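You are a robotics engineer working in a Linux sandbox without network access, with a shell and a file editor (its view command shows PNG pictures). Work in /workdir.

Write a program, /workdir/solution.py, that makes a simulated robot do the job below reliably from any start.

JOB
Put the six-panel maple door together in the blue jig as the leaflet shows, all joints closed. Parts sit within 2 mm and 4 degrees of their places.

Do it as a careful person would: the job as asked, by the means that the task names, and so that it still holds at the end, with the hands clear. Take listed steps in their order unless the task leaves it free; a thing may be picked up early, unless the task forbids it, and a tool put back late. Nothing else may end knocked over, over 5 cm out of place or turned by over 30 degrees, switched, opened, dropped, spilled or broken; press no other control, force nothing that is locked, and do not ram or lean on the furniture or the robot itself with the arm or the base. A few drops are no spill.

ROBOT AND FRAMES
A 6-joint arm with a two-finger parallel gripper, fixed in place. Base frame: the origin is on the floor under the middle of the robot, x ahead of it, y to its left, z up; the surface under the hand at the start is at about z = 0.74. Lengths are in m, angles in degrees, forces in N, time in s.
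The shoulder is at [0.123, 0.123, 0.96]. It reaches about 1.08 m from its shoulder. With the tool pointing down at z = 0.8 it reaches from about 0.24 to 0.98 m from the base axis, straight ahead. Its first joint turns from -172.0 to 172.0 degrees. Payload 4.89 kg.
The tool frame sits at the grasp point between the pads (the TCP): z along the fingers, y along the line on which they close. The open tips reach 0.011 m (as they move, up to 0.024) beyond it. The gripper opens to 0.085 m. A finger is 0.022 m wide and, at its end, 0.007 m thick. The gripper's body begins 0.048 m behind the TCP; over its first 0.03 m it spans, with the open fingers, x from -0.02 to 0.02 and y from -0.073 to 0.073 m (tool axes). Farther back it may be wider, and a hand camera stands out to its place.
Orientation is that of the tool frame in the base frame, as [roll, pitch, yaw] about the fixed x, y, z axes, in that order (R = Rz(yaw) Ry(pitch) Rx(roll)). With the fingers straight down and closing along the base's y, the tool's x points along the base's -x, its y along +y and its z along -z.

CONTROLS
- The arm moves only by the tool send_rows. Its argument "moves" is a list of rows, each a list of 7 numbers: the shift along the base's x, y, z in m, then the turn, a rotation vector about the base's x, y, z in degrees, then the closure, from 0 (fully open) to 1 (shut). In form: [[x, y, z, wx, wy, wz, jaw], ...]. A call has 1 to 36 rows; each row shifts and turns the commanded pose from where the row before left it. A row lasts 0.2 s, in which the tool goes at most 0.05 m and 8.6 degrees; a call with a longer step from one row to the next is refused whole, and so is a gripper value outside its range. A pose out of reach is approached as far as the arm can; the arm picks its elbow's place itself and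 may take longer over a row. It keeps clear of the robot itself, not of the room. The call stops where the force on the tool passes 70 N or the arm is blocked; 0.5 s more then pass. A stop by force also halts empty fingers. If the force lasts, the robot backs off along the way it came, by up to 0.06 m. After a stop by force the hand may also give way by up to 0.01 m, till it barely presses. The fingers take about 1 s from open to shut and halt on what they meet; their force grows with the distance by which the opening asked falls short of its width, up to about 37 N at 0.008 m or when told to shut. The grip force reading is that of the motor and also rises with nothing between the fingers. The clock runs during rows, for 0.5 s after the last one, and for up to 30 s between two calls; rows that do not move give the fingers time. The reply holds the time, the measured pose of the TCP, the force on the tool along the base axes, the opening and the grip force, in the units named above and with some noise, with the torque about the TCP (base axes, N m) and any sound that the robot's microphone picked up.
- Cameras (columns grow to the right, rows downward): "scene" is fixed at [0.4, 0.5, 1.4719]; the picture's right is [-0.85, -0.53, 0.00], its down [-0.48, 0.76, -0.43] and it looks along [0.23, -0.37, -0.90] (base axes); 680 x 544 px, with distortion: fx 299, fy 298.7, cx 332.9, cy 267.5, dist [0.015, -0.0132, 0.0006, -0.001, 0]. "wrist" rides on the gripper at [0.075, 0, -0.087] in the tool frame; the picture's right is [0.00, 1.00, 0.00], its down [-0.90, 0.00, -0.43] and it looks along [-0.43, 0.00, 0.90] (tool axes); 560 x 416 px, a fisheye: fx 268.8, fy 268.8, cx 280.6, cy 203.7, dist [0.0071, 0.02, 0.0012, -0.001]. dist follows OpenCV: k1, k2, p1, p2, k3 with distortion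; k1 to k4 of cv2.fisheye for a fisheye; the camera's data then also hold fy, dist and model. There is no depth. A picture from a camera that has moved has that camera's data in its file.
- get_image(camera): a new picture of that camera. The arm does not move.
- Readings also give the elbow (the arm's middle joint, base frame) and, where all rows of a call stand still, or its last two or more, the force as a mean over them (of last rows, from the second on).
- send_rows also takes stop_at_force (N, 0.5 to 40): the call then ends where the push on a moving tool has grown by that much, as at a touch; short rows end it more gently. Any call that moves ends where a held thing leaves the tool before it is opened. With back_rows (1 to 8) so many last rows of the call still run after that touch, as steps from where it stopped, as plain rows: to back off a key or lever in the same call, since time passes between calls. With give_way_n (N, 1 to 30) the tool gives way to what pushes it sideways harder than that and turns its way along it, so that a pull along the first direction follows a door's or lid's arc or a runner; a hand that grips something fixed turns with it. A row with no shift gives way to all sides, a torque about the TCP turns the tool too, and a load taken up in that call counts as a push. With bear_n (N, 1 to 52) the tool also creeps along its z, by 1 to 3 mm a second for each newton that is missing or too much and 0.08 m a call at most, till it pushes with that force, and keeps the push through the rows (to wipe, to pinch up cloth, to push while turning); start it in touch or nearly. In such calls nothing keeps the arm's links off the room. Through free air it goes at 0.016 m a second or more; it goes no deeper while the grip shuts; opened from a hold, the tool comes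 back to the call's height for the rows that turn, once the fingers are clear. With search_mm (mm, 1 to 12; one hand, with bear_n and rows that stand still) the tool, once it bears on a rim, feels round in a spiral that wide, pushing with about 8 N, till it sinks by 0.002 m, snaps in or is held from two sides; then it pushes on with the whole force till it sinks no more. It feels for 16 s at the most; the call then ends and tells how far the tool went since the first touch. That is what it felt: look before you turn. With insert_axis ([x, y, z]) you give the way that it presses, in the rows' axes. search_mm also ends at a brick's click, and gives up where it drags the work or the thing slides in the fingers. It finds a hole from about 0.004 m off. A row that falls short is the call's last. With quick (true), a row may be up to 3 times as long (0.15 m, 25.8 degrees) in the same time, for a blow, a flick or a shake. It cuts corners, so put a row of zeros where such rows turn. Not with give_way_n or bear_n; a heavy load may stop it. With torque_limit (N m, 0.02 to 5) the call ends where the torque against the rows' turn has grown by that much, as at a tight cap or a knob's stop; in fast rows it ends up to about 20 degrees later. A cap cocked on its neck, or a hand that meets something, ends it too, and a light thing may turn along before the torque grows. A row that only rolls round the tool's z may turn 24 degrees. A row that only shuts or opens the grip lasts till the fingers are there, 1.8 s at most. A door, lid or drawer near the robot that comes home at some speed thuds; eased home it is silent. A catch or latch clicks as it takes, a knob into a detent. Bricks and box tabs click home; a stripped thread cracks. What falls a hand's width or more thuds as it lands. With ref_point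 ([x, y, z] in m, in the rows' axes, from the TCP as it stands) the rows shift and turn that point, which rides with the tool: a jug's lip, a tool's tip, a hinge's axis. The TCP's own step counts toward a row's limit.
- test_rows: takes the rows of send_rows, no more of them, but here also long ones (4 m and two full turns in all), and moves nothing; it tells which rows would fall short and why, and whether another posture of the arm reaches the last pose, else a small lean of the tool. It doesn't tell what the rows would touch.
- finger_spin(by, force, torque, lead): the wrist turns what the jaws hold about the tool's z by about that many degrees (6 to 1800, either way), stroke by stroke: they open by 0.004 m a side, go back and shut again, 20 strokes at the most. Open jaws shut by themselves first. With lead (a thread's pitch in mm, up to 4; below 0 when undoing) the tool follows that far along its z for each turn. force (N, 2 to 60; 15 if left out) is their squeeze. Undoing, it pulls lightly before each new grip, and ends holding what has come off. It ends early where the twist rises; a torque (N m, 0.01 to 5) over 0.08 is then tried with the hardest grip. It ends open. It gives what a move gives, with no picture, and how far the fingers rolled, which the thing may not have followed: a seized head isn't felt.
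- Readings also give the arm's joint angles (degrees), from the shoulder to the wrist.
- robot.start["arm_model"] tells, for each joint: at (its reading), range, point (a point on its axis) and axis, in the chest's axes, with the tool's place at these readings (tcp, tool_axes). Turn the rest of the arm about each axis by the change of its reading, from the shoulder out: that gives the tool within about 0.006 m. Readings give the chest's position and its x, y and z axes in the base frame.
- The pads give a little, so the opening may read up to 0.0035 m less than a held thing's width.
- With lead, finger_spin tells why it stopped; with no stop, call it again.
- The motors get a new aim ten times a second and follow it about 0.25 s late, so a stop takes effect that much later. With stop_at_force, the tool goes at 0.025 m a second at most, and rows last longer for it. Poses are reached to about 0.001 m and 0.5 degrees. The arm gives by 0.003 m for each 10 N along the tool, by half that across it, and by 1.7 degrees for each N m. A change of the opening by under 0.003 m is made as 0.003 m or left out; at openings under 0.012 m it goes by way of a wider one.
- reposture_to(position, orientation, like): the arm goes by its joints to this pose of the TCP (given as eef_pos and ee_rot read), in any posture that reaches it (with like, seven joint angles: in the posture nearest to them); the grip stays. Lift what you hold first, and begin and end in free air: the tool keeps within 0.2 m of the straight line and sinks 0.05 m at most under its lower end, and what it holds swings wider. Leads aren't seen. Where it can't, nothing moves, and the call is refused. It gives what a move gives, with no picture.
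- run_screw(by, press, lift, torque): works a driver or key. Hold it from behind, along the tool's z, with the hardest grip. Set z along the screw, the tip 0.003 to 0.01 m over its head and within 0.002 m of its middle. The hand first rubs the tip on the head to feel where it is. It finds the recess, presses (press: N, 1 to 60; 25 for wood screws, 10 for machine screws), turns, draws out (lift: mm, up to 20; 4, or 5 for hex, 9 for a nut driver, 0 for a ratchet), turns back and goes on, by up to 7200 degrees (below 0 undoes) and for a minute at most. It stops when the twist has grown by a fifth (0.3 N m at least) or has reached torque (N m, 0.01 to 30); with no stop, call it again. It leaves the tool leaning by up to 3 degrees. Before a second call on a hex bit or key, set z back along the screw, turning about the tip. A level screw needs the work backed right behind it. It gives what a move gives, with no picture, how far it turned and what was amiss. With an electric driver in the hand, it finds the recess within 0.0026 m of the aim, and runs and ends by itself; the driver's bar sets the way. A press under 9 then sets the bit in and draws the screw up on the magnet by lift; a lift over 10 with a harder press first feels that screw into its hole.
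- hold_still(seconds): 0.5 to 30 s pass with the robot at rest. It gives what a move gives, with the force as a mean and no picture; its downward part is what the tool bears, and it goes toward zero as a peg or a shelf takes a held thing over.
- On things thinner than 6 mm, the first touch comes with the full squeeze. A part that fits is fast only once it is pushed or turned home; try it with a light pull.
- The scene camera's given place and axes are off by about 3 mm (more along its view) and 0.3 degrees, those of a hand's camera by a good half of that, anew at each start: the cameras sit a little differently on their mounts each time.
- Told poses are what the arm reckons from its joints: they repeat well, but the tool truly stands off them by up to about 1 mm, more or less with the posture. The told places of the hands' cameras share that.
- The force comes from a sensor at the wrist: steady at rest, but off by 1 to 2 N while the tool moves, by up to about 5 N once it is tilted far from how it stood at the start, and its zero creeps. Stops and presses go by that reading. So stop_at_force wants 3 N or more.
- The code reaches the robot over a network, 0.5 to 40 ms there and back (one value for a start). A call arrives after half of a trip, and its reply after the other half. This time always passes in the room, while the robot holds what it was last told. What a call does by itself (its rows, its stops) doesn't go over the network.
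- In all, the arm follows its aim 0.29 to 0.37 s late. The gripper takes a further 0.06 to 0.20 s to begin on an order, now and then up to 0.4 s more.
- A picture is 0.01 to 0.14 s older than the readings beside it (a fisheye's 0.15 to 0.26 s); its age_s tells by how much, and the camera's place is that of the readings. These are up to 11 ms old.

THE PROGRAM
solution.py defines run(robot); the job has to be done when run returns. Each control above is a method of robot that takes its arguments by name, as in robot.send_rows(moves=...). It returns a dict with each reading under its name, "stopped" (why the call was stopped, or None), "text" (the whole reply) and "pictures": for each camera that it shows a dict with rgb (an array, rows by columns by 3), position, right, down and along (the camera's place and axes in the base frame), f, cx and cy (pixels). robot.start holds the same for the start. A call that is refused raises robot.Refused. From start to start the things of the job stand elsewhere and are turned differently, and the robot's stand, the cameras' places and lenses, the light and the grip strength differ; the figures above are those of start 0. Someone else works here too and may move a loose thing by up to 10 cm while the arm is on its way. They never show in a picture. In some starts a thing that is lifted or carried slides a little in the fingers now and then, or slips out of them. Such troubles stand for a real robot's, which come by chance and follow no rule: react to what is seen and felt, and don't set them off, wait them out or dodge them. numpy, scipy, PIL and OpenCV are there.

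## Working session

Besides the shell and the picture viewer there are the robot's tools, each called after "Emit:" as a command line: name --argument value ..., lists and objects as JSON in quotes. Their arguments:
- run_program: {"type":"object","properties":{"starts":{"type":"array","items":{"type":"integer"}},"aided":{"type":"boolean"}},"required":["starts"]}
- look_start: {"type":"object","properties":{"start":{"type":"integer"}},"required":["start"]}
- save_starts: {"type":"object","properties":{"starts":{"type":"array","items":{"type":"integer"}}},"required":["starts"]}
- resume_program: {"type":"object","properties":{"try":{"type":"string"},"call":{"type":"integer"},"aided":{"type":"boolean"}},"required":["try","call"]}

Start 0 reads:
clock: 0.0
eef_pos: [0.5339, -0.0941, 1.028]
ee_rot: [-180.0, 0.0, 180.0]
ft_force: [0.0, 0.0, 0.0]
torque: [0.0, 0.0, 0.0]
gripper_width: 0.0853
finger_force: 0.0
joint angles: [-27.3, -1.4, 0.0, 108.5, 107.1, 90.0, -27.3]
elbow: [0.054, 0.011, 1.385]
chest position: [-0.0001, 0.0001, 0.96]
chest axes: [[1.0, 0.0, 0.0], [0.0, 1.0, 0.0], [0.0, 0.0, 1.0]]
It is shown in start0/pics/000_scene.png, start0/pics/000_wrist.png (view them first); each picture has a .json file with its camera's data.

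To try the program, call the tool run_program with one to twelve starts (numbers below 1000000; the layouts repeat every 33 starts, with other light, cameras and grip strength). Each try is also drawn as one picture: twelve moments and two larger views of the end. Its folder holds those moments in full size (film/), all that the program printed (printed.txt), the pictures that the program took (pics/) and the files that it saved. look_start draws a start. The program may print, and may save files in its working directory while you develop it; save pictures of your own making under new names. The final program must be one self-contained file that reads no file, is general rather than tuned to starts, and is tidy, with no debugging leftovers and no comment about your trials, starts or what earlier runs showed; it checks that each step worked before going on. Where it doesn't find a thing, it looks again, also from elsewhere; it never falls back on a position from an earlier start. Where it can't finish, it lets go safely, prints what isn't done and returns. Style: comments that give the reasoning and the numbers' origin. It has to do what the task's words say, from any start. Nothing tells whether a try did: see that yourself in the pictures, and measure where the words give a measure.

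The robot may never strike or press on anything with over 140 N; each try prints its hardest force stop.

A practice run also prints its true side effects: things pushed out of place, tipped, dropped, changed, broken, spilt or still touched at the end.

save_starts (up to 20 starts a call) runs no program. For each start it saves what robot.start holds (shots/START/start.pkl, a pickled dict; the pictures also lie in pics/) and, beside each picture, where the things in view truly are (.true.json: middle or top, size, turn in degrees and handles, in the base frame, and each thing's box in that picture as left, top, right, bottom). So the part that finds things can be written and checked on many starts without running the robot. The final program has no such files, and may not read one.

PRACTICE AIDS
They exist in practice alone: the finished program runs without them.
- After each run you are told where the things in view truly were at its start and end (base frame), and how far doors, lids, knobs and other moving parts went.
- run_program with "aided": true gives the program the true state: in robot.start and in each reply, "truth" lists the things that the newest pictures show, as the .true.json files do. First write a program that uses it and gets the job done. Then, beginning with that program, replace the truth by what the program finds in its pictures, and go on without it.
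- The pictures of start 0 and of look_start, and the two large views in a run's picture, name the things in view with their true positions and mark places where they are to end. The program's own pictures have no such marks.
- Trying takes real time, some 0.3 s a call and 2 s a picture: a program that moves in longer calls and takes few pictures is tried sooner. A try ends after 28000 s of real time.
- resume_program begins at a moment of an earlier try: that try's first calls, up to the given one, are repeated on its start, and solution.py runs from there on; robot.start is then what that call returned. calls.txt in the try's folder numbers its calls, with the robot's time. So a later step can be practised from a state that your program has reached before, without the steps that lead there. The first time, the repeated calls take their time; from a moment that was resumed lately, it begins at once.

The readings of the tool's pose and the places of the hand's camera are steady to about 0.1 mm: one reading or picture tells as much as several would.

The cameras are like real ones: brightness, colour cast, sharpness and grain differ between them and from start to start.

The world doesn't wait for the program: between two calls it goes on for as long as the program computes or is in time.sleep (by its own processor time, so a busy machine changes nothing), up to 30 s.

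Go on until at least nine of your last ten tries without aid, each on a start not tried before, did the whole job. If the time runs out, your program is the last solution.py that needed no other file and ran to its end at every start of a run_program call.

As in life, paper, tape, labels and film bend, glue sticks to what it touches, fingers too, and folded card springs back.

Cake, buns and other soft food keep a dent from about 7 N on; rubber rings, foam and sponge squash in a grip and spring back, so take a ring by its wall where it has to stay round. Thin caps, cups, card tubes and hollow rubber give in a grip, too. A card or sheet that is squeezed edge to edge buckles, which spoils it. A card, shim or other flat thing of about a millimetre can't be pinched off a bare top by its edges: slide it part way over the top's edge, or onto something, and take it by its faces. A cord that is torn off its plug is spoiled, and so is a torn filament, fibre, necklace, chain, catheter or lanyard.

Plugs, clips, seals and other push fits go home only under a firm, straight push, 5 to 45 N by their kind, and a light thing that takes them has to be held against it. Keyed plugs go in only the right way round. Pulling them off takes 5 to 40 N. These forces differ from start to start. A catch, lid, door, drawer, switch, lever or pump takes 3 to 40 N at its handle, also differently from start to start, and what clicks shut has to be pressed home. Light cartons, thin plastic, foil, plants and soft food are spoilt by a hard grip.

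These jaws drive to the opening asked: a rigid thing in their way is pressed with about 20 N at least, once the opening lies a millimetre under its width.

```bash
cd /workdir; ls -laR . | head -50; cat start0/pics/*.json; nproc; python3 -V
```

```text
.:
total 16
drwxr-xr-x  4 agent agent 4096 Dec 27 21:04 .
drwxr-xr-x 22 root  root  4096 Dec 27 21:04 ..
drwxr-xr-x  2 agent agent 4096 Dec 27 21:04 pics
drwxr-xr-x  3 agent agent 4096 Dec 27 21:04 start0

./pics:
total 8
drwxr-xr-x 2 agent agent 4096 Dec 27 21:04 .
drwxr-xr-x 4 agent agent 4096 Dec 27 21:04 ..

./start0:
total 12
drwxr-xr-x 3 agent agent 4096 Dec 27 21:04 .
drwxr-xr-x 4 agent agent 4096 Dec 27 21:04 ..
drwxr-xr-x 2 agent agent 4096 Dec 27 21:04 pics

./start0/pics:
total 896
drwxr-xr-x 2 agent agent   4096 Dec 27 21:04 .
drwxr-xr-x 3 agent agent   4096 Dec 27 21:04 ..
-rw-r--r-- 1 agent agent    270 Jan  1  1970 000_scene.json
-rw-r--r-- 1 agent agent 594779 Jan  1  1970 000_scene.png
-rw-r--r-- 1 agent agent    268 Jan  1  1970 000_wrist.json
-rw-r--r-- 1 agent agent 299993 Jan  1  1970 000_wrist.png
{"position": [0.4, 0.5, 1.4719], "right": [-0.8457, -0.5337, 0.0], "down": [-0.4813, 0.7626, -0.4322], "along": [0.2307, -0.3655, -0.9018], "f": 299.0, "cx": 332.9, "cy": 267.5, "fy": 298.7, "dist": [0.015, -0.0132, 0.0006, -0.001, 0], "model": "radial", "age_s": 0.046}{"position": [0.4585, -0.0939, 1.1152], "right": [-0.0, 1.0, -0.0009], "down": [0.9028, 0.0004, 0.4301], "along": [0.4301, -0.0008, -0.9028], "f": 268.8, "cx": 280.6, "cy": 203.7, "fy": 268.8, "dist": [0.0071, 0.02, 0.0012, -0.001], "model": "fisheye", "age_s": 0.233}2
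Python 3.13.15
```

View /workdir/start0/pics/000_scene.png

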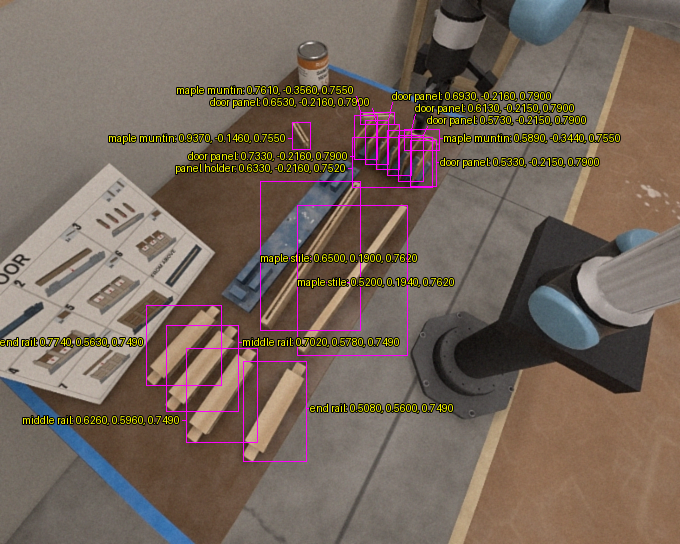

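View /workdir/start0/pics/000_wrist.png

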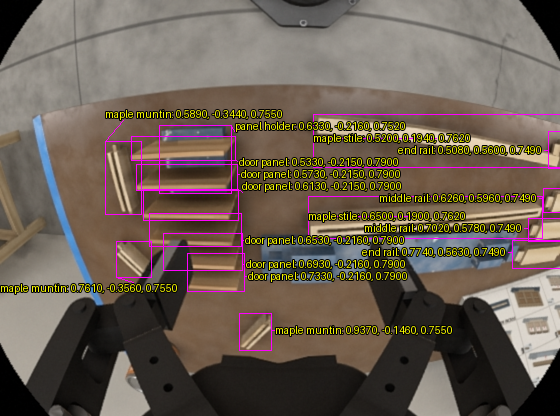

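Emit:
save_starts --starts '[0,1,2,3,4,5,6,7,8,9,10,11,12,13,14,15,16,17,18,19]'

```text
shots/0: start.pkl, pics/000_scene.true.json, pics/000_wrist.true.json
shots/1: start.pkl, pics/000_scene.true.json, pics/000_wrist.true.json
shots/2: start.pkl, pics/000_scene.true.json, pics/000_wrist.true.json
shots/3: start.pkl, pics/000_scene.true.json, pics/000_wrist.true.json
shots/4: start.pkl, pics/000_scene.true.json, pics/000_wrist.true.json
shots/5: start.pkl, pics/000_scene.true.json, pics/000_wrist.true.json
shots/6: start.pkl, pics/000_scene.true.json, pics/000_wrist.true.json
shots/7: start.pkl, pics/000_scene.true.json, pics/000_wrist.true.json
shots/8: start.pkl, 
shots/9: start.pkl, 
shots/10: start.pkl, pics/000_scene.true.json, pics/000_wrist.true.json
shots/11: start.pkl, pics/000_scene.true.json, pics/000_wrist.true.json
shots/12: start.pkl, pics/000_scene.true.json, pics/000_wrist.true.json
shots/13: start.pkl, 
shots/14: start.pkl, pics/000_scene.true.json, pics/000_wrist.true.json
shots/15: start.pkl, pics/000_scene.true.json, pics/000_wrist.true.json
shots/16: start.pkl, pics/000_scene.true.json, pics/000_wrist.true.json
shots/17: start.pkl, 
shots/18: start.pkl, pics/000_scene.true.json, pics/000_wrist.true.json
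shots/19: start.pkl, 
```

Emit:
look_start --start 1

```text
clock: 0.0
eef_pos: [0.5715, -0.1481, 1.0386]
ee_rot: [-179.5, -0.1, 179.9]
ft_force: [0.0, 0.0, 0.0]
torque: [0.0, 0.0, 0.0]
gripper_width: 0.0852
finger_force: 0.1
joint angles: [-30.5, 5.0, 0.0, 100.2, 105.4, 90.5, -30.4]
elbow: [0.096, -0.0129, 1.3831]
chest position: [-0.0, 0.0001, 0.96]
chest axes: [[1.0, -0.0002, 0.0], [0.0002, 1.0, 0.0], [0.0, 0.0, 1.0]]
pictures: runs/002_start1/pics/000_scene.png, runs/002_start1/pics/000_wrist.png
```

```bash
cd /workdir; ls -R shots/0 shots/8 runs; cat shots/0/pics/000_scene.true.json; echo; python3 -c "
import pickle
d=pickle.load(open('shots/0/start.pkl','rb'))
for k,v in d.items():
    if k=='pictures':
        for c,p in v.items():
            print(c,{a:(b if a!='rgb' else b.shape) for a,b in p.items()})
    else: print(k,v)
"; python3 -c "import cv2,scipy,numpy;print(cv2.__version__,scipy.__version__,numpy.__version__)"; pip list 2>/dev/null; free -g; df -h .
```

```text
runs:
002_start1

runs/002_start1:
pics

runs/002_start1/pics:
000_scene.json
000_scene.png
000_wrist.json
000_wrist.png

shots/0:
pics
start.pkl

shots/0/pics:
000_scene.json
000_scene.png
000_scene.true.json
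000_wrist.json
000_wrist.png
000_wrist.true.json

shots/8:
pics
start.pkl

shots/8/pics:
000_scene.json
000_scene.png
000_wrist.json
000_wrist.png
{"time_s": 0.0, "things": [{"name": "maple stile", "centre": [0.65, 0.19, 0.762], "size": [0.48, 0.019, 0.045], "yaw": -87.0, "tilt": 0, "foot_top_z": [0.74, 0.785], "box": [260, 181, 360, 330]}, {"name": "maple stile", "centre": [0.52, 0.194, 0.762], "size": [0.48, 0.019, 0.045], "yaw": -92.0, "tilt": 180, "foot_top_z": [0.74, 0.785], "box": [297, 205, 407, 355]}, {"name": "end rail", "centre": [0.508, 0.56, 0.749], "size": [0.045, 0.019, 0.208], "yaw": 3.0, "tilt": 90, "foot_top_z": [0.74, 0.759], "box": [243, 361, 306, 461]}, {"name": "middle rail", "centre": [0.626, 0.596, 0.749], "size": [0.045, 0.019, 0.208], "yaw": 2.0, "tilt": 90, "foot_top_z": [0.74, 0.759], "box": [186, 348, 257, 442]}, {"name": "middle rail", "centre": [0.702, 0.578, 0.749], "size": [0.045, 0.019, 0.208], "yaw": 0.0, "tilt": 90, "foot_top_z": [0.74, 0.759], "box": [166, 325, 238, 411]}, {"name": "end rail", "centre": [0.774, 0.563, 0.749], "size": [0.045, 0.019, 0.208], "yaw": -2.0, "tilt": 90, "foot_top_z": [0.74, 0.759], "box": [146, 305, 221, 385]}, {"name": "door panel", "centre": [0.533, -0.215, 0.79], "size": [0.119, 0.006, 0.084], "yaw": -90.0, "tilt": 0, "foot_top_z": [0.748, 0.831], "box": [410, 140, 436, 186]}, {"name": "door panel", "centre": [0.573, -0.215, 0.79], "size": [0.119, 0.006, 0.084], "yaw": -90.0, "tilt": 0, "foot_top_z": [0.748, 0.831], "box": [398, 135, 423, 181]}, {"name": "door panel", "centre": [0.613, -0.215, 0.79], "size": [0.119, 0.006, 0.084], "yaw": -90.0, "tilt": 0, "foot_top_z": [0.748, 0.831], "box": [387, 130, 411, 175]}, {"name": "door panel", "centre": [0.653, -0.216, 0.79], "size": [0.119, 0.006, 0.084], "yaw":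 -90.0, "tilt": 0, "foot_top_z": [0.748, 0.831], "box": [376, 124, 399, 169]}, {"name": "door panel", "centre": [0.693, -0.216, 0.79], "size": [0.119, 0.006, 0.084], "yaw": -90.0, "tilt": 0, "foot_top_z": [0.748, 0.831], "box": [365, 120, 388, 164]}, {"name": "door panel", "centre": [0.733, -0.216, 0.79], "size": [0.119, 0.006, 0.084], "yaw": -90.0, "tilt": 0, "foot_top_z": [0.748, 0.831], "box": [354, 115, 377, 159]}, {"name": "maple muntin", "centre": [0.937, -0.146, 0.755], "size": [0.119, 0.019, 0.03], "yaw": -32.0, "tilt": 0, "foot_top_z": [0.74, 0.77], "box": [292, 122, 310, 149]}, {"name": "maple muntin", "centre": [0.589, -0.344, 0.755], "size": [0.119, 0.019, 0.03], "yaw": 2.0, "tilt": 0, "foot_top_z": [0.74, 0.77], "box": [404, 129, 439, 150]}, {"name": "maple muntin", "centre": [0.761, -0.356, 0.755], "size": [0.119, 0.019, 0.03], "yaw": 37.0, "tilt": 0, "foot_top_z": [0.74, 0.77], "box": [360, 112, 394, 124]}, {"name": "panel holder", "centre": [0.633, -0.216, 0.752], "size": [0.09, 0.236, 0.024], "yaw": -90.0, "tilt": 0, "foot_top_z": [0.74, 0.764], "box": [352, 137, 432, 187]}]}
stopped None
text clock: 0.0
eef_pos: [0.5339, -0.0941, 1.028]
ee_rot: [-180.0, 0.0, 180.0]
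ft_force: [0.0, 0.0, 0.0]
torque: [0.0, 0.0, 0.0]
gripper_width: 0.0853
finger_force: 0.0
joint angles: [-27.3, -1.4, 0.0, 108.5, 107.1, 90.0, -27.3]
elbow: [0.054, 0.011, 1.385]
chest position: [-0.0001, 0.0001, 0.96]
chest axes: [[1.0, 0.0, 0.0], [0.0, 1.0, 0.0], [0.0, 0.0, 1.0]]
clock 0.0
eef_pos [0.5339, -0.0941, 1.028]
ee_rot [-180.0, 0.0, 180.0]
ft_force [0.0, 0.0, 0.0]
torque [0.0, 0.0, 0.0]
gripper_width 0.0853
finger_force 0.0
joint angles [-27.3, -1.4, 0.0, 108.5, 107.1, 90.0, -27.3]
elbow [0.054, 0.011, 1.385]
chest position [-0.0001, 0.0001, 0.96]
chest axes [[1.0, 0.0, 0.0], [0.0, 1.0, 0.0], [0.0, 0.0, 1.0]]
scene {'position': array([0.4   , 0.5   , 1.4719]), 'right': array([-0.8457, -0.5337,  0.    ]), 'down': array([-0.4813,  0.7626, -0.4322]), 'along': array([ 0.2307, -0.3655, -0.9018]), 'f': 299.0, 'cx': 332.9, 'cy': 267.5, 'fy': 298.7, 'dist': array([ 0.015 , -0.0132,  0.0006, -0.001 ,  0.    ]), 'model': 'radial', 'age_s': 0.046, 'rgb': (544, 680, 3)}
wrist {'position': array([ 0.4585, -0.0939,  1.1152]), 'right': array([-0.e+00,  1.e+00, -9.e-04]), 'down': array([9.028e-01, 4.000e-04, 4.301e-01]), 'along': array([ 4.301e-01, -8.000e-04, -9.028e-01]), 'f': 268.8, 'cx': 280.6, 'cy': 203.7, 'fy': 268.8, 'dist': array([ 0.0071,  0.02  ,  0.0012, -0.001 ]), 'model': 'fisheye', 'age_s': 0.233, 'rgb': (416, 560, 3)}
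arm_model {'at': [-27.34, -1.44, 0.0, 108.48, 107.06, 90.0, -27.33], 'range': [[-170.0, 170.0], [-95.0, 112.0], [0.0, 0.0], [2.0, 164.0], [-66.0, 273.0], [-170.0, 170.0], [-175.0, 175.0]], 'point': [[0.06, 0.0, 0.0], [0.1234, 0.1226, 0.0], [0.1234, 0.1226, 0.0], [0.0537, 0.0111, 0.4249], [0.3866, -0.161, 0.31], [0.445, -0.0482, 0.31], [0.5338, -0.0941, 0.21]], 'axis': [[0.0, 0.0, 1.0], [0.4592, 0.8883, 0.0], [0.0, 0.0, 0.0], [0.4592, 0.8883, 0.0], [-0.4592, -0.8883, 0.0], [-0.8883, 0.4592, -0.0004], [0.0004, -0.0002, -1.0]], 'slides': [False, False, False, False, False, False, False], 'tcp': [0.5339, -0.0941, 0.068], 'tool_axes': [[-1.0, 0.0001, -0.0004], [0.0001, 1.0, -0.0002], [0.0004, -0.0002, -1.0]]}
4.12.0 1.16.1 2.3.5
               total        used        free      shared  buff/cache   available
Mem:               3           0           3           0           0           3
Swap:              0           0           0
Filesystem      Size  Used Avail Use% Mounted on
/dev/vda        252G  1.4G   80G   2% /
```

View /workdir/runs/002_start1/pics/000_scene.png

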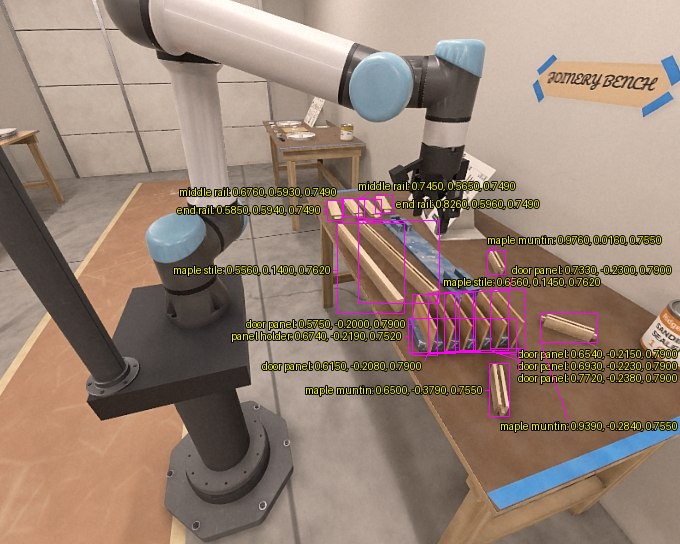

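```bash
cd /workdir; mkdir -p view; cat > mont.py <<'E'
import sys,cv2,numpy as np
def mont(files,cols,out,scale=1.0,label=True):
    ims=[cv2.imread(f) for f in files]
    h=max(i.shape[0] for i in ims);w=max(i.shape[1] for i in ims)
    rows=(len(ims)+cols-1)//cols
    M=np.zeros((rows*h,cols*w,3),np.uint8)
    for k,i in enumerate(ims):
        if label: cv2.putText(i,files[k][-40:],(5,15),0,0.5,(0,255,255),1)
        M[(k//cols)*h:(k//cols)*h+i.shape[0],(k%cols)*w:(k%cols)*w+i.shape[1]]=i
    if scale!=1: M=cv2.resize(M,None,fx=scale,fy=scale,interpolation=cv2.INTER_CUBIC if scale>1 else cv2.INTER_AREA)
    cv2.imwrite(out,M)
if __name__=='__main__':
    mont(sys.argv[4:],int(sys.argv[2]),sys.argv[1],float(sys.argv[3]))
E
python3 mont.py view/a.png 3 1 shots/{2,3,4,5,6,7}/pics/000_scene.png
python3 mont.py view/b.png 3 1 shots/{8,9,10,11,12,13}/pics/000_scene.png
python3 mont.py view/c.png 3 1 shots/{0,1,2,3,4,5,6,7,8}/pics/000_wrist.png
python3 -c "
import cv2
i=cv2.imread('shots/0/pics/000_scene.png')[150:420,0:230]
cv2.imwrite('view/d.png',cv2.resize(i,None,fx=4,fy=4,interpolation=cv2.INTER_CUBIC))"
```

```text
(no output)
```

View /workdir/view/a.png

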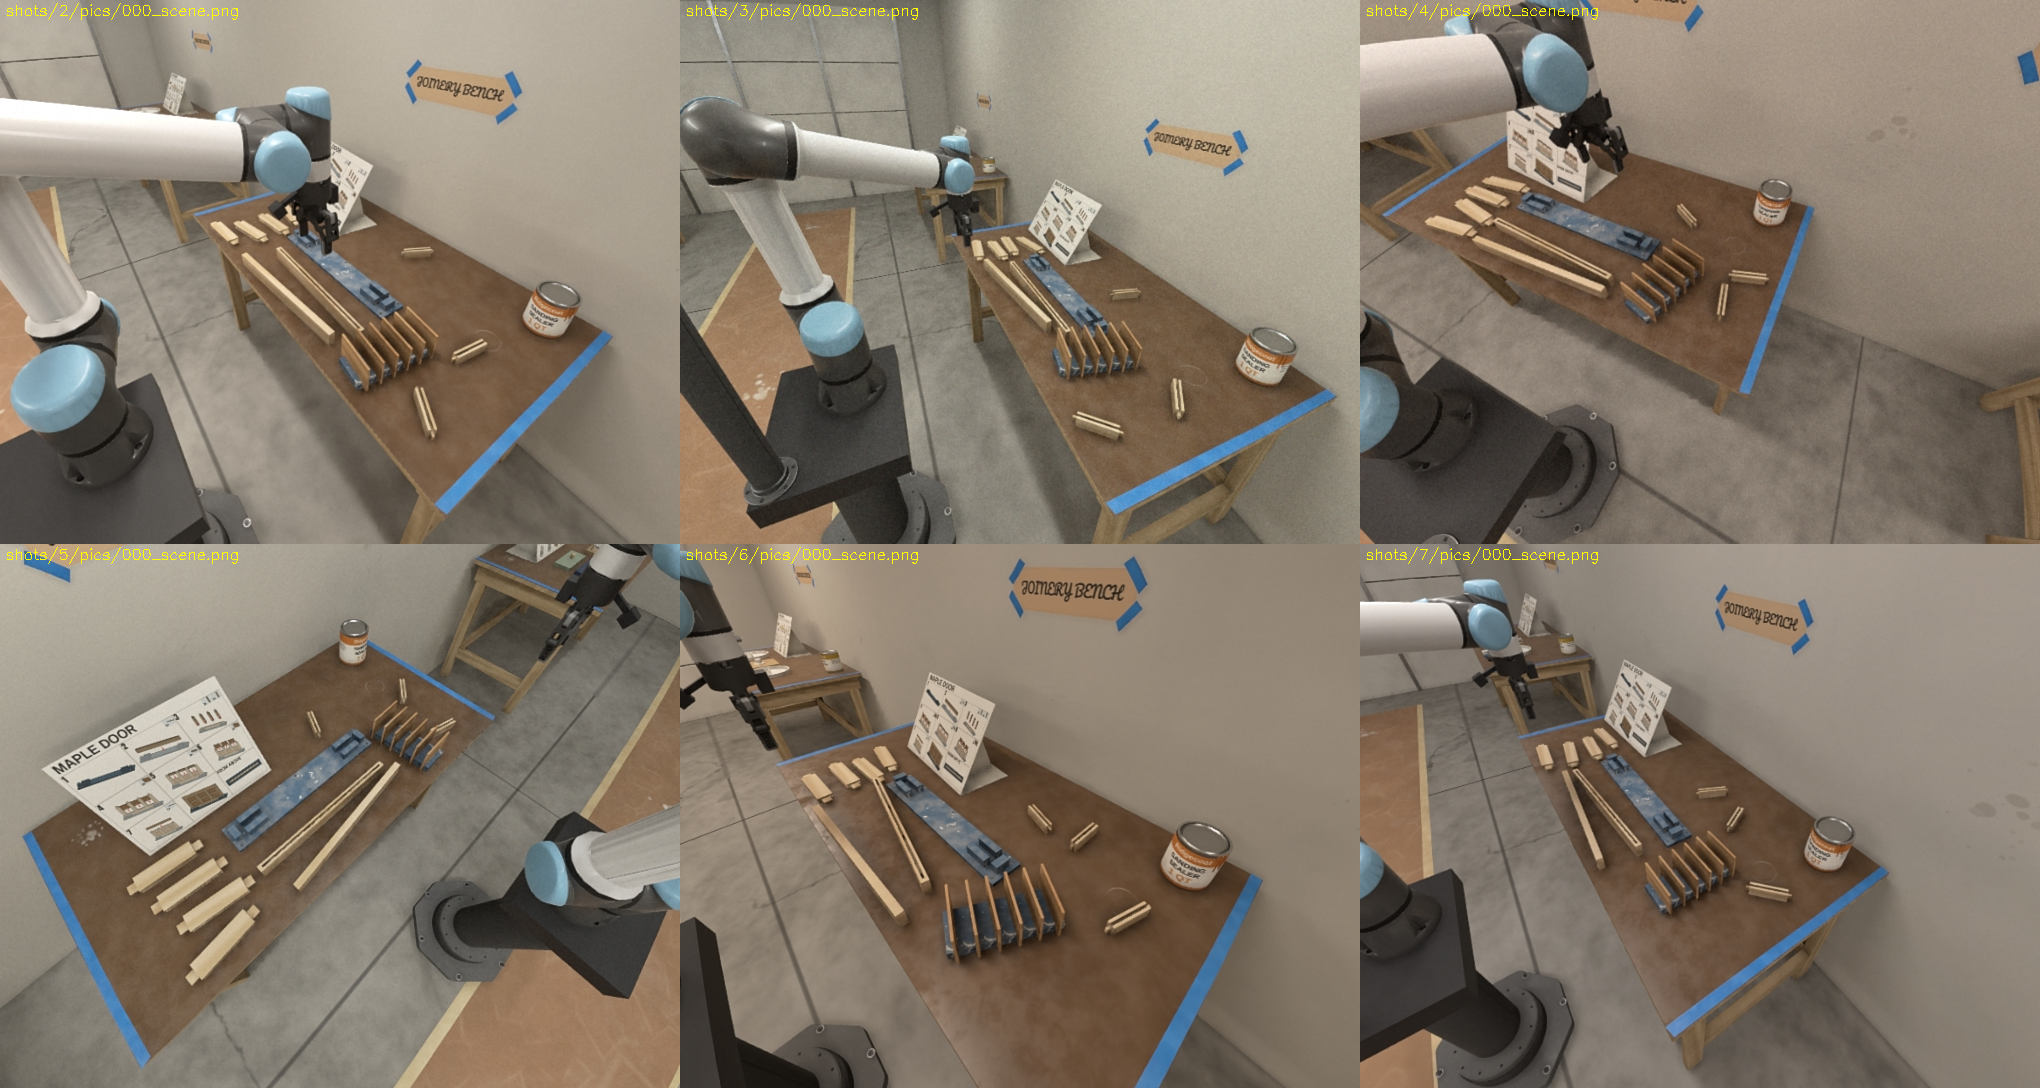

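View /workdir/view/c.png

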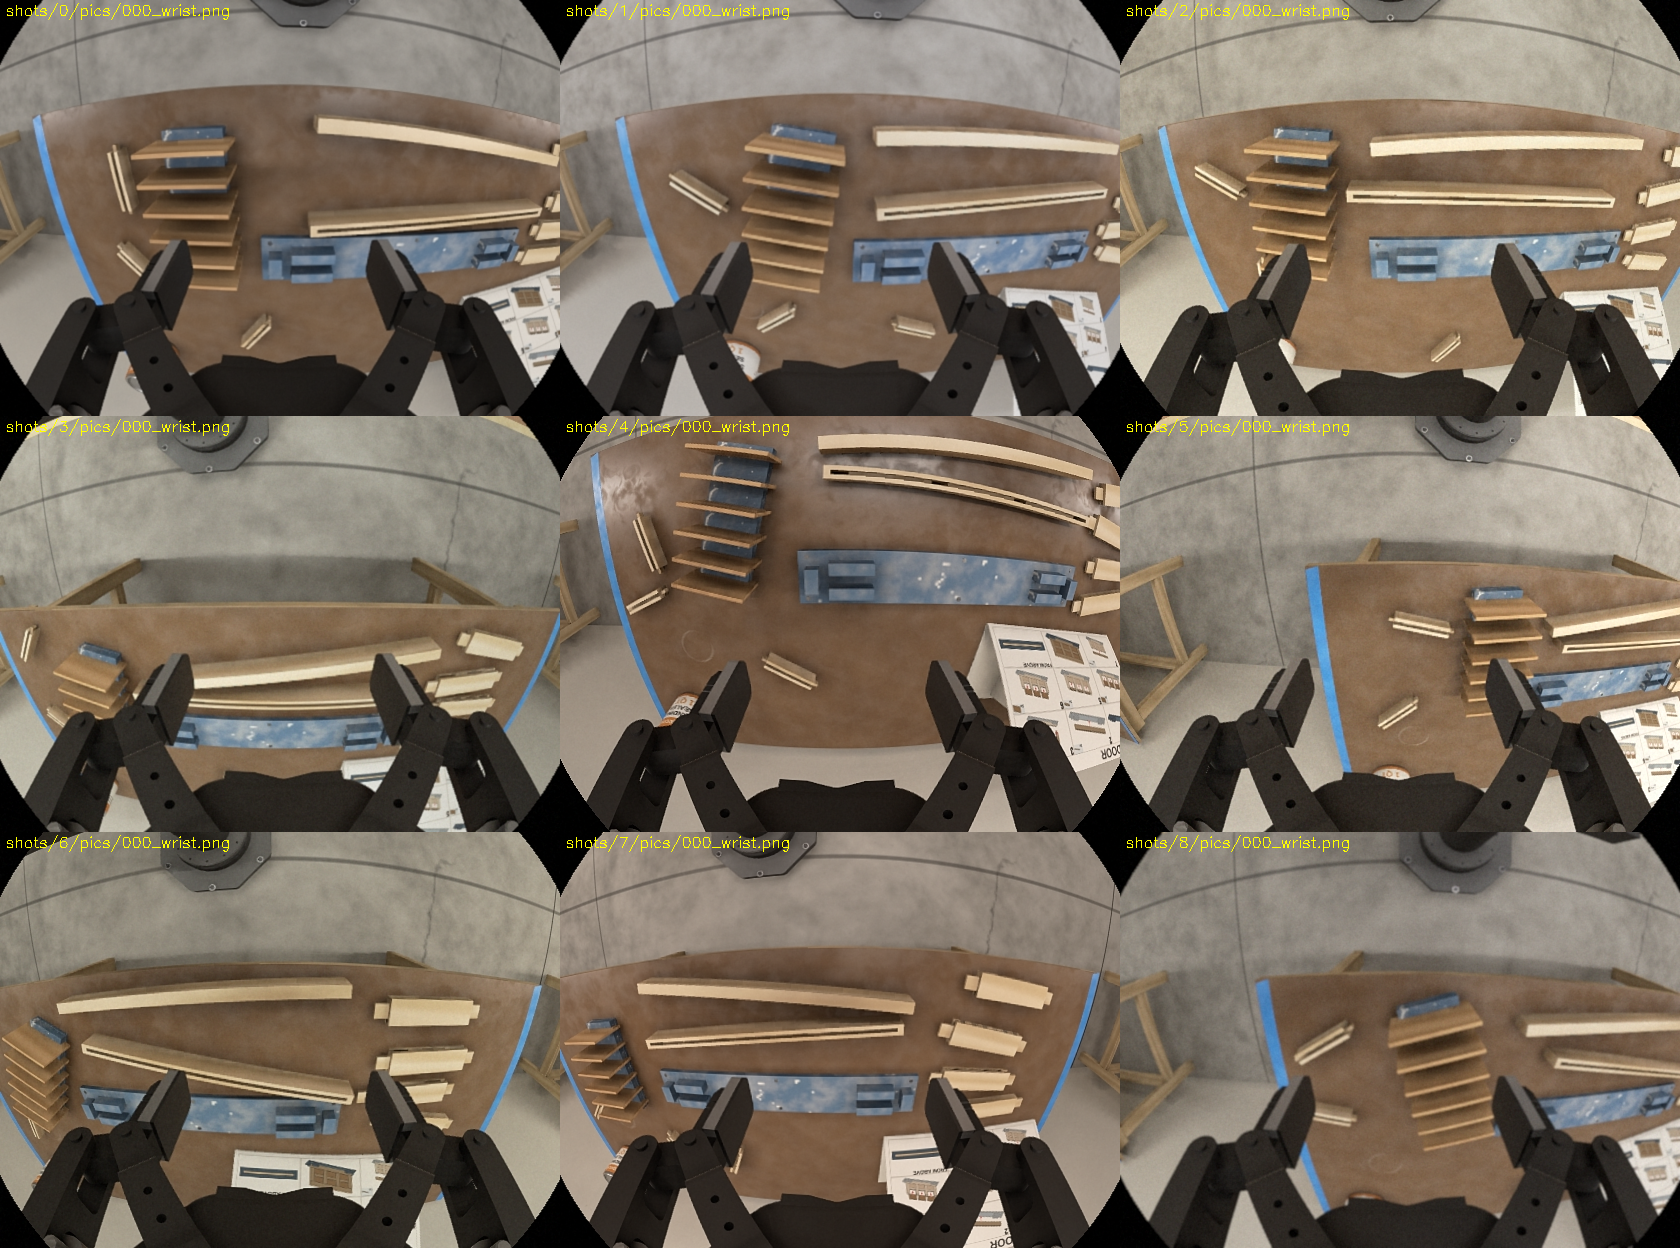

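View /workdir/view/d.png

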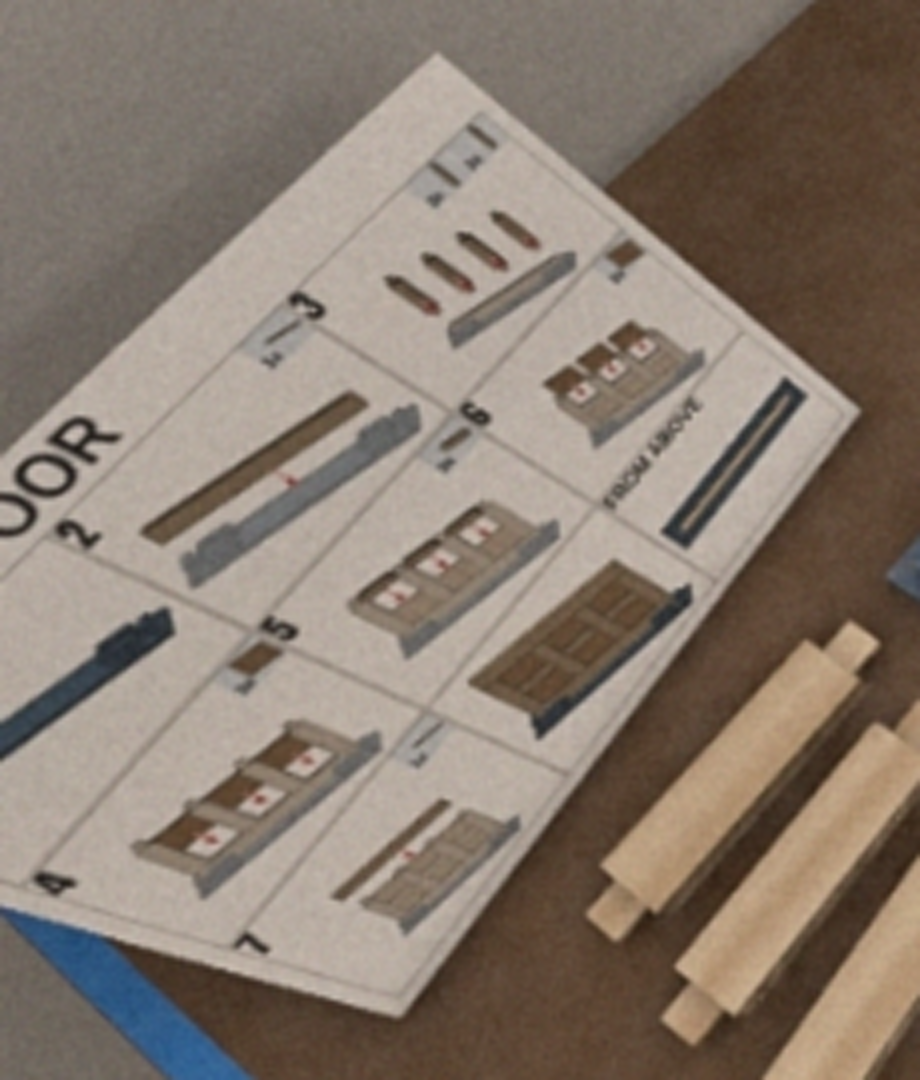

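```bash
cd /workdir; cat > stats.py <<'E'
import json,glob,pickle,os
for s in sorted(int(x) for x in os.listdir('shots')):
    d=pickle.load(open(f'shots/{s}/start.pkl','rb'))
    print('==',s,d['eef_pos'],d['ee_rot'],d['joint angles'],'cam',d['pictures']['scene']['position'],d['pictures']['scene']['f'],d['pictures']['wrist']['f'],d['pictures']['wrist']['rgb'].shape, d['arm_model']['point'][0], d['chest position'])
    f=f'shots/{s}/pics/000_scene.true.json'
    if not os.path.exists(f): continue
    T=json.load(open(f))['things']
    print('   ',' | '.join(f"{t['name'].replace('maple ','')[:7]} {t['centre'][0]:.3f},{t['centre'][1]:.3f},{t['centre'][2]:.3f} {t['yaw']:.0f}/{t['tilt']}" for t in T if t['name']!='door panel'))
    print('   ',set((t['name'],tuple(t['size'])) for t in T) if s<3 else '')
E
python3 stats.py
```

```text
== 0 [0.5339, -0.0941, 1.028] [-180.0, 0.0, 180.0] [-27.3, -1.4, 0.0, 108.5, 107.1, 90.0, -27.3] cam [0.4    0.5    1.4719] 299.0 268.8 (416, 560, 3) [0.06, 0.0, 0.0] [-0.0001, 0.0001, 0.96]
    stile 0.650,0.190,0.762 -87/0 | stile 0.520,0.194,0.762 -92/180 | end rai 0.508,0.560,0.749 3/90 | middle  0.626,0.596,0.749 2/90 | middle  0.702,0.578,0.749 0/90 | end rai 0.774,0.563,0.749 -2/90 | muntin 0.937,-0.146,0.755 -32/0 | muntin 0.589,-0.344,0.755 2/0 | muntin 0.761,-0.356,0.755 37/0 | panel h 0.633,-0.216,0.752 -90/0
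    {('end rail', (0.045, 0.019, 0.208)), ('door panel', (0.119, 0.006, 0.084)), ('panel holder', (0.09, 0.236, 0.024)), ('maple stile', (0.48, 0.019, 0.045)), ('middle rail', (0.045, 0.019, 0.208)), ('maple muntin', (0.119, 0.019, 0.03))}
== 1 [0.5715, -0.1481, 1.0386] [-179.5, -0.1, 179.9] [-30.5, 5.0, 0.0, 100.2, 105.4, 90.5, -30.4] cam [ 0.22   -0.65    1.3119] 304.9 268.8 (416, 560, 3) [0.06, 0.0, 0.0] [-0.0, 0.0001, 0.96]
    stile 0.656,0.145,0.762 95/0 | stile 0.556,0.140,0.762 -88/180 | end rai 0.585,0.594,0.749 -8/90 | middle  0.676,0.593,0.749 -2/90 | middle  0.745,0.565,0.749 0/90 | end rai 0.826,0.596,0.749 -12/90 | muntin 0.976,0.016,0.755 66/0 | muntin 0.650,-0.379,0.755 -124/0 | muntin 0.939,-0.284,0.755 130/0 | panel h 0.674,-0.219,0.752 -101/0
    {('end rail', (0.045, 0.019, 0.208)), ('door panel', (0.119, 0.006, 0.084)), ('panel holder', (0.09, 0.236, 0.024)), ('maple stile', (0.48, 0.019, 0.045)), ('middle rail', (0.045, 0.019, 0.208)), ('maple muntin', (0.119, 0.019, 0.03))}
== 2 [0.5594, 0.0308, 1.0631] [-180.0, 0.0, -180.0] [-12.0, -0.2, 0.0, 102.0, 101.8, 90.0, -11.9] cam [ 0.22   -0.5     1.4719] 338.1 268.8 (416, 560, 3) [0.06, 0.0, 0.0] [0.0, -0.0001, 0.9597]
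    stile 0.653,0.191,0.762 -91/0 | stile 0.559,0.229,0.762 -86/180 | end rai 0.556,0.701,0.749 4/90 | middle  0.646,0.650,0.749 10/90 | middle  0.750,0.648,0.749 5/90 | end rai 0.847,0.685,0.749 -9/90 | muntin 0.625,-0.294,0.755 59/0 | muntin 0.846,-0.251,0.755 171/0 | muntin 1.074,0.141,0.755 150/0 | panel h 0.664,-0.133,0.752 -98/0
    {('end rail', (0.045, 0.019, 0.208)), ('door panel', (0.119, 0.006, 0.084)), ('panel holder', (0.09, 0.236, 0.024)), ('maple stile', (0.48, 0.019, 0.045)), ('middle rail', (0.045, 0.019, 0.208)), ('maple muntin', (0.119, 0.019, 0.03))}
== 3 [0.4248, 0.2724, 1.0312] [-180.0, 0.0, -180.0] [19.6, -5.6, 0.0, 111.9, 106.3, 90.0, 19.7] cam [ 0.22   -0.65    1.4719] 325.6 268.8 (416, 560, 3) [0.06, 0.0, 0.0] [-0.0, 0.0002, 0.96]
    stile 0.671,0.239,0.762 -90/0 | stile 0.605,0.302,0.762 -83/180 | end rai 0.585,0.704,0.749 -11/90 | middle  0.672,0.665,0.749 2/90 | middle  0.742,0.687,0.749 -4/90 | end rai 0.838,0.656,0.749 14/90 | muntin 0.997,0.129,0.755 -14/0 | muntin 0.583,-0.286,0.755 136/0 | muntin 0.819,-0.298,0.755 49/0
    
== 4 [0.644, -0.0582, 1.079] [180.0, 0.0, -180.0] [-18.9, 11.3, 0.0, 86.9, 98.2, 90.0, -18.9] cam [ 0.22   -0.5     1.4718] 286.3 268.8 (416, 560, 3) [0.06, 0.0, 0.0] [0.0001, 0.0001, 0.9601]
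    stile 0.539,0.159,0.762 -93/0 | stile 0.474,0.153,0.762 -87/180 | end rai 0.475,0.552,0.749 7/90 | middle  0.562,0.540,0.749 -8/90 | middle  0.641,0.567,0.749 1/90 | end rai 0.720,0.556,0.749 8/90 | muntin 0.872,-0.153,0.755 -121/0 | muntin 0.610,-0.398,0.755 -165/0 | muntin 0.720,-0.436,0.755 -72/0 | panel h 0.587,-0.227,0.752 -105/0
    
== 5 [0.481, -0.283, 1.089] [180.0, 0.0, -180.0] [-49.2, 0.2, 0.0, 97.7, 97.9, 90.0, -49.2] cam [0.4    0.5    1.4719] 267.6 268.8 (416, 560, 3) [0.06, 0.0, 0.0] [0.0, 0.0, 0.9601]
    stile 0.655,0.277,0.762 90/0 | stile 0.587,0.240,0.762 -82/180 | end rai 0.584,0.685,0.749 5/90 | middle  0.672,0.647,0.749 -7/90 | middle  0.762,0.669,0.749 -5/90 | end rai 0.850,0.690,0.749 -5/90 | muntin 0.940,0.063,0.755 155/0 | muntin 0.615,-0.245,0.755 -103/0 | muntin 0.829,-0.290,0.755 134/0 | panel h 0.665,-0.107,0.752 -87/0
    
== 6 [0.4143, 0.2623, 1.0383] [-180.0, 0.0, 180.0] [18.8, -8.0, 0.0, 112.8, 104.8, 90.0, 18.8] cam [ 0.4    -0.5     1.3119] 292.6 268.8 (416, 560, 3) [0.06, 0.0, 0.0] [0.0003, -0.0001, 0.96]
    stile 0.576,0.148,0.762 79/0 | stile 0.445,0.119,0.762 -88/180 | end rai 0.474,0.512,0.749 2/90 | middle  0.568,0.530,0.749 2/90 | middle  0.641,0.507,0.749 2/90 | end rai 0.723,0.546,0.749 -10/90 | muntin 0.889,-0.095,0.755 75/0 | muntin 0.923,-0.228,0.755 -179/0 | muntin 0.794,-0.432,0.755 164/0
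    
== 7 [0.4877, 0.3237, 1.0812] [-180.0, 0.0, -180.0] [22.7, 4.3, 0.0, 94.6, 98.9, 90.0, 22.7] cam [ 0.4    -0.65    1.4719] 316.5 268.8 (416, 560, 3) [0.06, 0.0, 0.0] [0.0, 0.0, 0.9599]
    stile 0.598,0.185,0.762 -86/0 | stile 0.523,0.199,0.762 -96/180 | end rai 0.517,0.641,0.749 -6/90 | middle  0.616,0.603,0.749 -10/90 | middle  0.709,0.602,0.749 -4/90 | end rai 0.790,0.654,0.749 3/90 | muntin 0.959,0.058,0.755 -23/0 | muntin 0.836,-0.364,0.755 -47/0 | muntin 0.938,-0.099,0.755 -151/0
    
== 8 [0.3998, -0.2145, 1.0372] [180.0, 0.0, -180.0] [-51.7, -13.8, 0.0, 117.6, 103.8, 90.0, -51.7] cam [0.22   0.5    1.4719] 349.7 268.8 (416, 560, 3) [0.06, 0.0, 0.0] [-0.0002, 0.0001, 0.9599]
== 9 [0.4042, 0.4377, 1.0357] [180.0, 0.0, 180.0] [37.9, 8.4, 0.0, 96.8, 105.2, 90.0, 37.8] cam [ 0.4    -0.5     1.3119] 309.6 268.8 (416, 560, 3) [0.06, 0.0, 0.0] [-0.0001, 0.0, 0.9599]
== 10 [0.4493, 0.2309, 1.0628] [-179.9, 0.1, -179.9] [13.5, -7.0, 0.0, 108.4, 101.4, 90.1, 13.4] cam [ 0.4    -0.65    1.4719] 305.2 268.8 (416, 560, 3) [0.06, 0.0, 0.0] [0.0, 0.0, 0.96]
    stile 0.646,0.227,0.762 84/0 | stile 0.553,0.213,0.762 -96/180 | end rai 0.525,0.628,0.749 -7/90 | middle  0.610,0.679,0.749 -6/90 | middle  0.685,0.692,0.749 -3/90 | end rai 0.765,0.708,0.749 1/90 | muntin 0.968,-0.037,0.755 -168/0 | muntin 0.581,-0.311,0.755 136/0 | muntin 0.811,-0.286,0.755 31/0
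    
== 11 [0.3651, 0.3994, 1.0484] [180.0, 0.0, -180.0] [37.2, 0.6, 0.0, 103.4, 104.0, 90.0, 37.1] cam [0.4    0.5    1.4718] 306.1 268.8 (416, 560, 3) [0.06, 0.0, 0.0] [0.0001, -0.0001, 0.9598]
    stile 0.682,0.187,0.762 -85/0 | stile 0.584,0.184,0.762 -97/180 | end rai 0.565,0.620,0.749 2/90 | middle  0.675,0.612,0.749 -3/90 | middle  0.745,0.600,0.749 1/90 | end rai 0.823,0.601,0.749 -2/90 | muntin 0.937,-0.152,0.755 87/0 | muntin 0.710,-0.405,0.755 171/0 | muntin 0.958,0.122,0.755 -83/0
    
== 12 [0.4298, 0.3792, 1.025] [180.0, 0.0, 180.0] [31.1, 5.2, 0.0, 102.1, 107.2, 90.0, 31.0] cam [ 0.4    -0.5     1.3119] 346.2 268.8 (416, 560, 3) [0.06, 0.0, 0.0] [-0.0, 0.0001, 0.96]
    stile 0.620,0.199,0.762 -86/0 | stile 0.536,0.197,0.762 -86/180 | end rai 0.536,0.601,0.749 3/90 | middle  0.614,0.614,0.749 -6/90 | middle  0.709,0.601,0.749 -12/90 | end rai 0.815,0.638,0.749 -12/90 | muntin 0.917,-0.010,0.755 164/0 | muntin 0.789,-0.304,0.755 55/0 | muntin 0.656,-0.267,0.755 4/0
    
== 13 [0.5625, 0.0846, 1.0227] [180.0, 0.0, -180.0] [-5.7, 2.5, 0.0, 105.3, 107.8, 90.0, -5.7] cam [ 0.4    -0.65    1.4719] 292.0 268.8 (416, 560, 3) [0.06, 0.0, 0.0] [-0.0, 0.0003, 0.9598]
== 14 [0.4311, -0.0213, 1.0182] [180.0, 0.0, 180.0] [-24.4, -18.0, 0.0, 123.4, 105.4, 90.0, -24.4] cam [ 0.4    -0.5     1.4719] 334.3 268.8 (416, 560, 3) [0.06, 0.0, 0.0] [0.0002, 0.0, 0.96]
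    stile 0.680,0.139,0.762 90/0 | stile 0.585,0.173,0.762 -99/180 | end rai 0.592,0.580,0.749 -3/90 | middle  0.672,0.501,0.749 1/90 | middle  0.760,0.582,0.749 -1/90 | end rai 0.858,0.609,0.749 -19/90 | muntin 0.901,0.102,0.755 30/0 | muntin 0.726,-0.437,0.755 -42/0 | muntin 0.969,-0.197,0.755 -104/0 | panel h 0.677,-0.251,0.752 -107/0
    
== 15 [0.4763, 0.4248, 1.0104] [180.0, 0.0, 180.0] [32.6, 14.5, 0.0, 93.2, 107.6, 90.0, 32.6] cam [ 0.4    -0.5     1.4719] 308.0 268.8 (416, 560, 3) [0.06, 0.0, 0.0] [-0.0, 0.0001, 0.96]
    stile 0.621,0.202,0.762 -95/0 | stile 0.547,0.183,0.762 -89/180 | end rai 0.534,0.607,0.749 4/90 | middle  0.620,0.606,0.749 -8/90 | middle  0.697,0.623,0.749 0/90 | end rai 0.775,0.627,0.749 -8/90 | muntin 0.704,-0.328,0.755 -128/0 | muntin 0.542,-0.352,0.755 129/0 | muntin 0.864,-0.011,0.755 135/0
    
== 16 [0.4589, 0.1861, 1.0703] [-180.0, 0.0, 180.0] [7.3, -9.1, 0.0, 109.0, 99.9, 90.0, 7.3] cam [ 0.4    -0.65    1.4718] 318.0 268.8 (416, 560, 3) [0.06, 0.0, 0.0] [0.0001, 0.0, 0.9599]
    stile 0.669,0.154,0.762 -101/0 | stile 0.568,0.177,0.762 -88/180 | end rai 0.559,0.597,0.749 4/90 | middle  0.665,0.580,0.749 1/90 | middle  0.738,0.569,0.749 -2/90 | end rai 0.842,0.575,0.749 9/90 | muntin 0.982,-0.183,0.755 86/0 | muntin 0.684,-0.422,0.755 76/0 | muntin 0.907,-0.375,0.755 -1/0
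    
== 17 [0.3664, -0.2537, 1.0682] [180.0, -0.1, 180.0] [-59.2, -15.4, 0.0, 114.1, 98.7, 90.1, -59.2] cam [ 0.4    -0.65    1.4719] 359.4 268.8 (416, 560, 3) [0.06, 0.0, 0.0] [-0.0001, -0.0001, 0.96]
== 18 [0.517, -0.1253, 1.0523] [180.0, 0.0, -180.0] [-31.8, -3.6, 0.0, 106.9, 103.3, 90.0, -31.8] cam [0.4    0.65   1.4719] 279.7 268.8 (416, 560, 3) [0.06, 0.0, 0.0] [0.0001, -0.0001, 0.9601]
    stile 0.626,0.164,0.762 81/0 | stile 0.529,0.145,0.762 -95/180 | end rai 0.509,0.594,0.749 -5/90 | middle  0.625,0.604,0.749 2/90 | middle  0.694,0.548,0.749 2/90 | end rai 0.758,0.574,0.749 0/90 | muntin 0.574,-0.419,0.755 -47/0 | muntin 0.744,-0.465,0.755 -28/0 | muntin 0.723,-0.335,0.755 152/0 | panel h 0.642,-0.222,0.752 -89/0
    
== 19 [0.4362, -0.0593, 1.0571] [180.0, 0.0, 180.0] [-29.6, -17.8, 0.0, 117.4, 99.7, 90.0, -29.6] cam [0.22   0.5    1.4719] 337.7 268.8 (416, 560, 3) [0.06, 0.0, 0.0] [-0.0001, 0.0001, 0.96]
```

```bash
cd /workdir; mkdir -p src; cat > solution.py <<'E'
import numpy as np, pickle
from scipy.spatial.transform import Rotation as Rot
def RR(r): return Rot.from_euler('xyz',r['ee_rot'],degrees=True).as_matrix()
class A:
    def __init__(s,robot):
        s.r=robot; s.last=robot.start; s.p=np.array(s.last['eef_pos']); s.R=RR(s.last); s.jaw=0; s.n=0
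    def move(s,p,R=None,**k):
        if R is None: R=s.R
        d=np.array(p)-s.p; w=Rot.from_matrix(R@s.R.T).as_rotvec(degrees=True)
        n=int(max(1,np.ceil(np.linalg.norm(d)/0.04),np.ceil(np.linalg.norm(w)/8)))
        rows=[[*(d/n),*(w/n),s.jaw]]*n+[[0,0,0,0,0,0,s.jaw]]
        rows=[[float(x) for x in r] for r in rows]
        s.last=s.r.send_rows(moves=rows,**k); s.p=np.array(p,float); s.R=R
        print('move',np.round(p,4),s.last['eef_pos'],s.last['ee_rot'],s.last['joint angles'],s.last['stopped'],list(s.last['pictures']))
        if s.n==0: print(s.last['text'],s.last.keys())
        s.n+=1
    def cam(s,pos,target,upx):
        al=np.array(target,float)-pos; al/=np.linalg.norm(al)
        dn=np.array(upx,float); dn-=al*(dn@al); dn/=np.linalg.norm(dn)
        rt=np.cross(dn,al)
        C=np.array([[0,1,0],[-0.9028,0,-0.43],[-0.43,0,0.9028]]).T
        R=np.stack([rt,dn,al],1)@C.T
        u,_,v=np.linalg.svd(R);R=u@v
        s.move(np.array(pos)-R@np.array([0.075,0,-0.087]),R)
        s.pic()
    def pic(s,c='wrist'):
        r=s.r.get_image(camera=c)
        if s.n<3: print(r['text'],r.keys())
        return r
def run(robot):
    a=A(robot)
    print(robot.start.get('truth'))
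    D=np.diag([-1.,1,-1])
    a.move([0.6,0.0,1.1],D); a.pic()
    a.move([0.68,0.2,1.1],D); a.pic()
    a.move([0.66,0.55,1.1],D); a.pic()
    # leaflet
    a.cam(np.array([0.62,0.5,1.05]),[0.95,0.5,0.95],[0,0,1])
    a.cam(np.array([0.68,0.42,1.0]),[0.95,0.42,0.95],[0,0,1])
    a.cam(np.array([0.68,0.58,1.0]),[0.95,0.58,0.95],[0,0,1])
    a.move([0.66,0.5,1.0],D)
    a.move([0.56,0.56,0.80],D); a.pic()
    a.move([0.70,0.56,0.80],D); a.pic()
    a.move([0.70,0.56,0.85],D)
    for y in (0.38,0.26,0.12,0.0):
        a.move([0.69,y,0.82],D); a.pic()
    a.move([0.80,0.0,0.82],D); a.pic()
    a.move([0.78,0.36,0.82],D); a.pic()
    a.move([0.7,0.1,0.95],D)
    a.move([0.6,-0.21,0.95],D)
    a.move([0.6,-0.21,0.87],D); a.pic()
    a.move([0.76,-0.356,0.87],D)
    a.move([0.78,-0.356,0.80],D); a.pic()
    a.move([0.78,-0.356,0.95],D)
E
```

```text
(no output)
```

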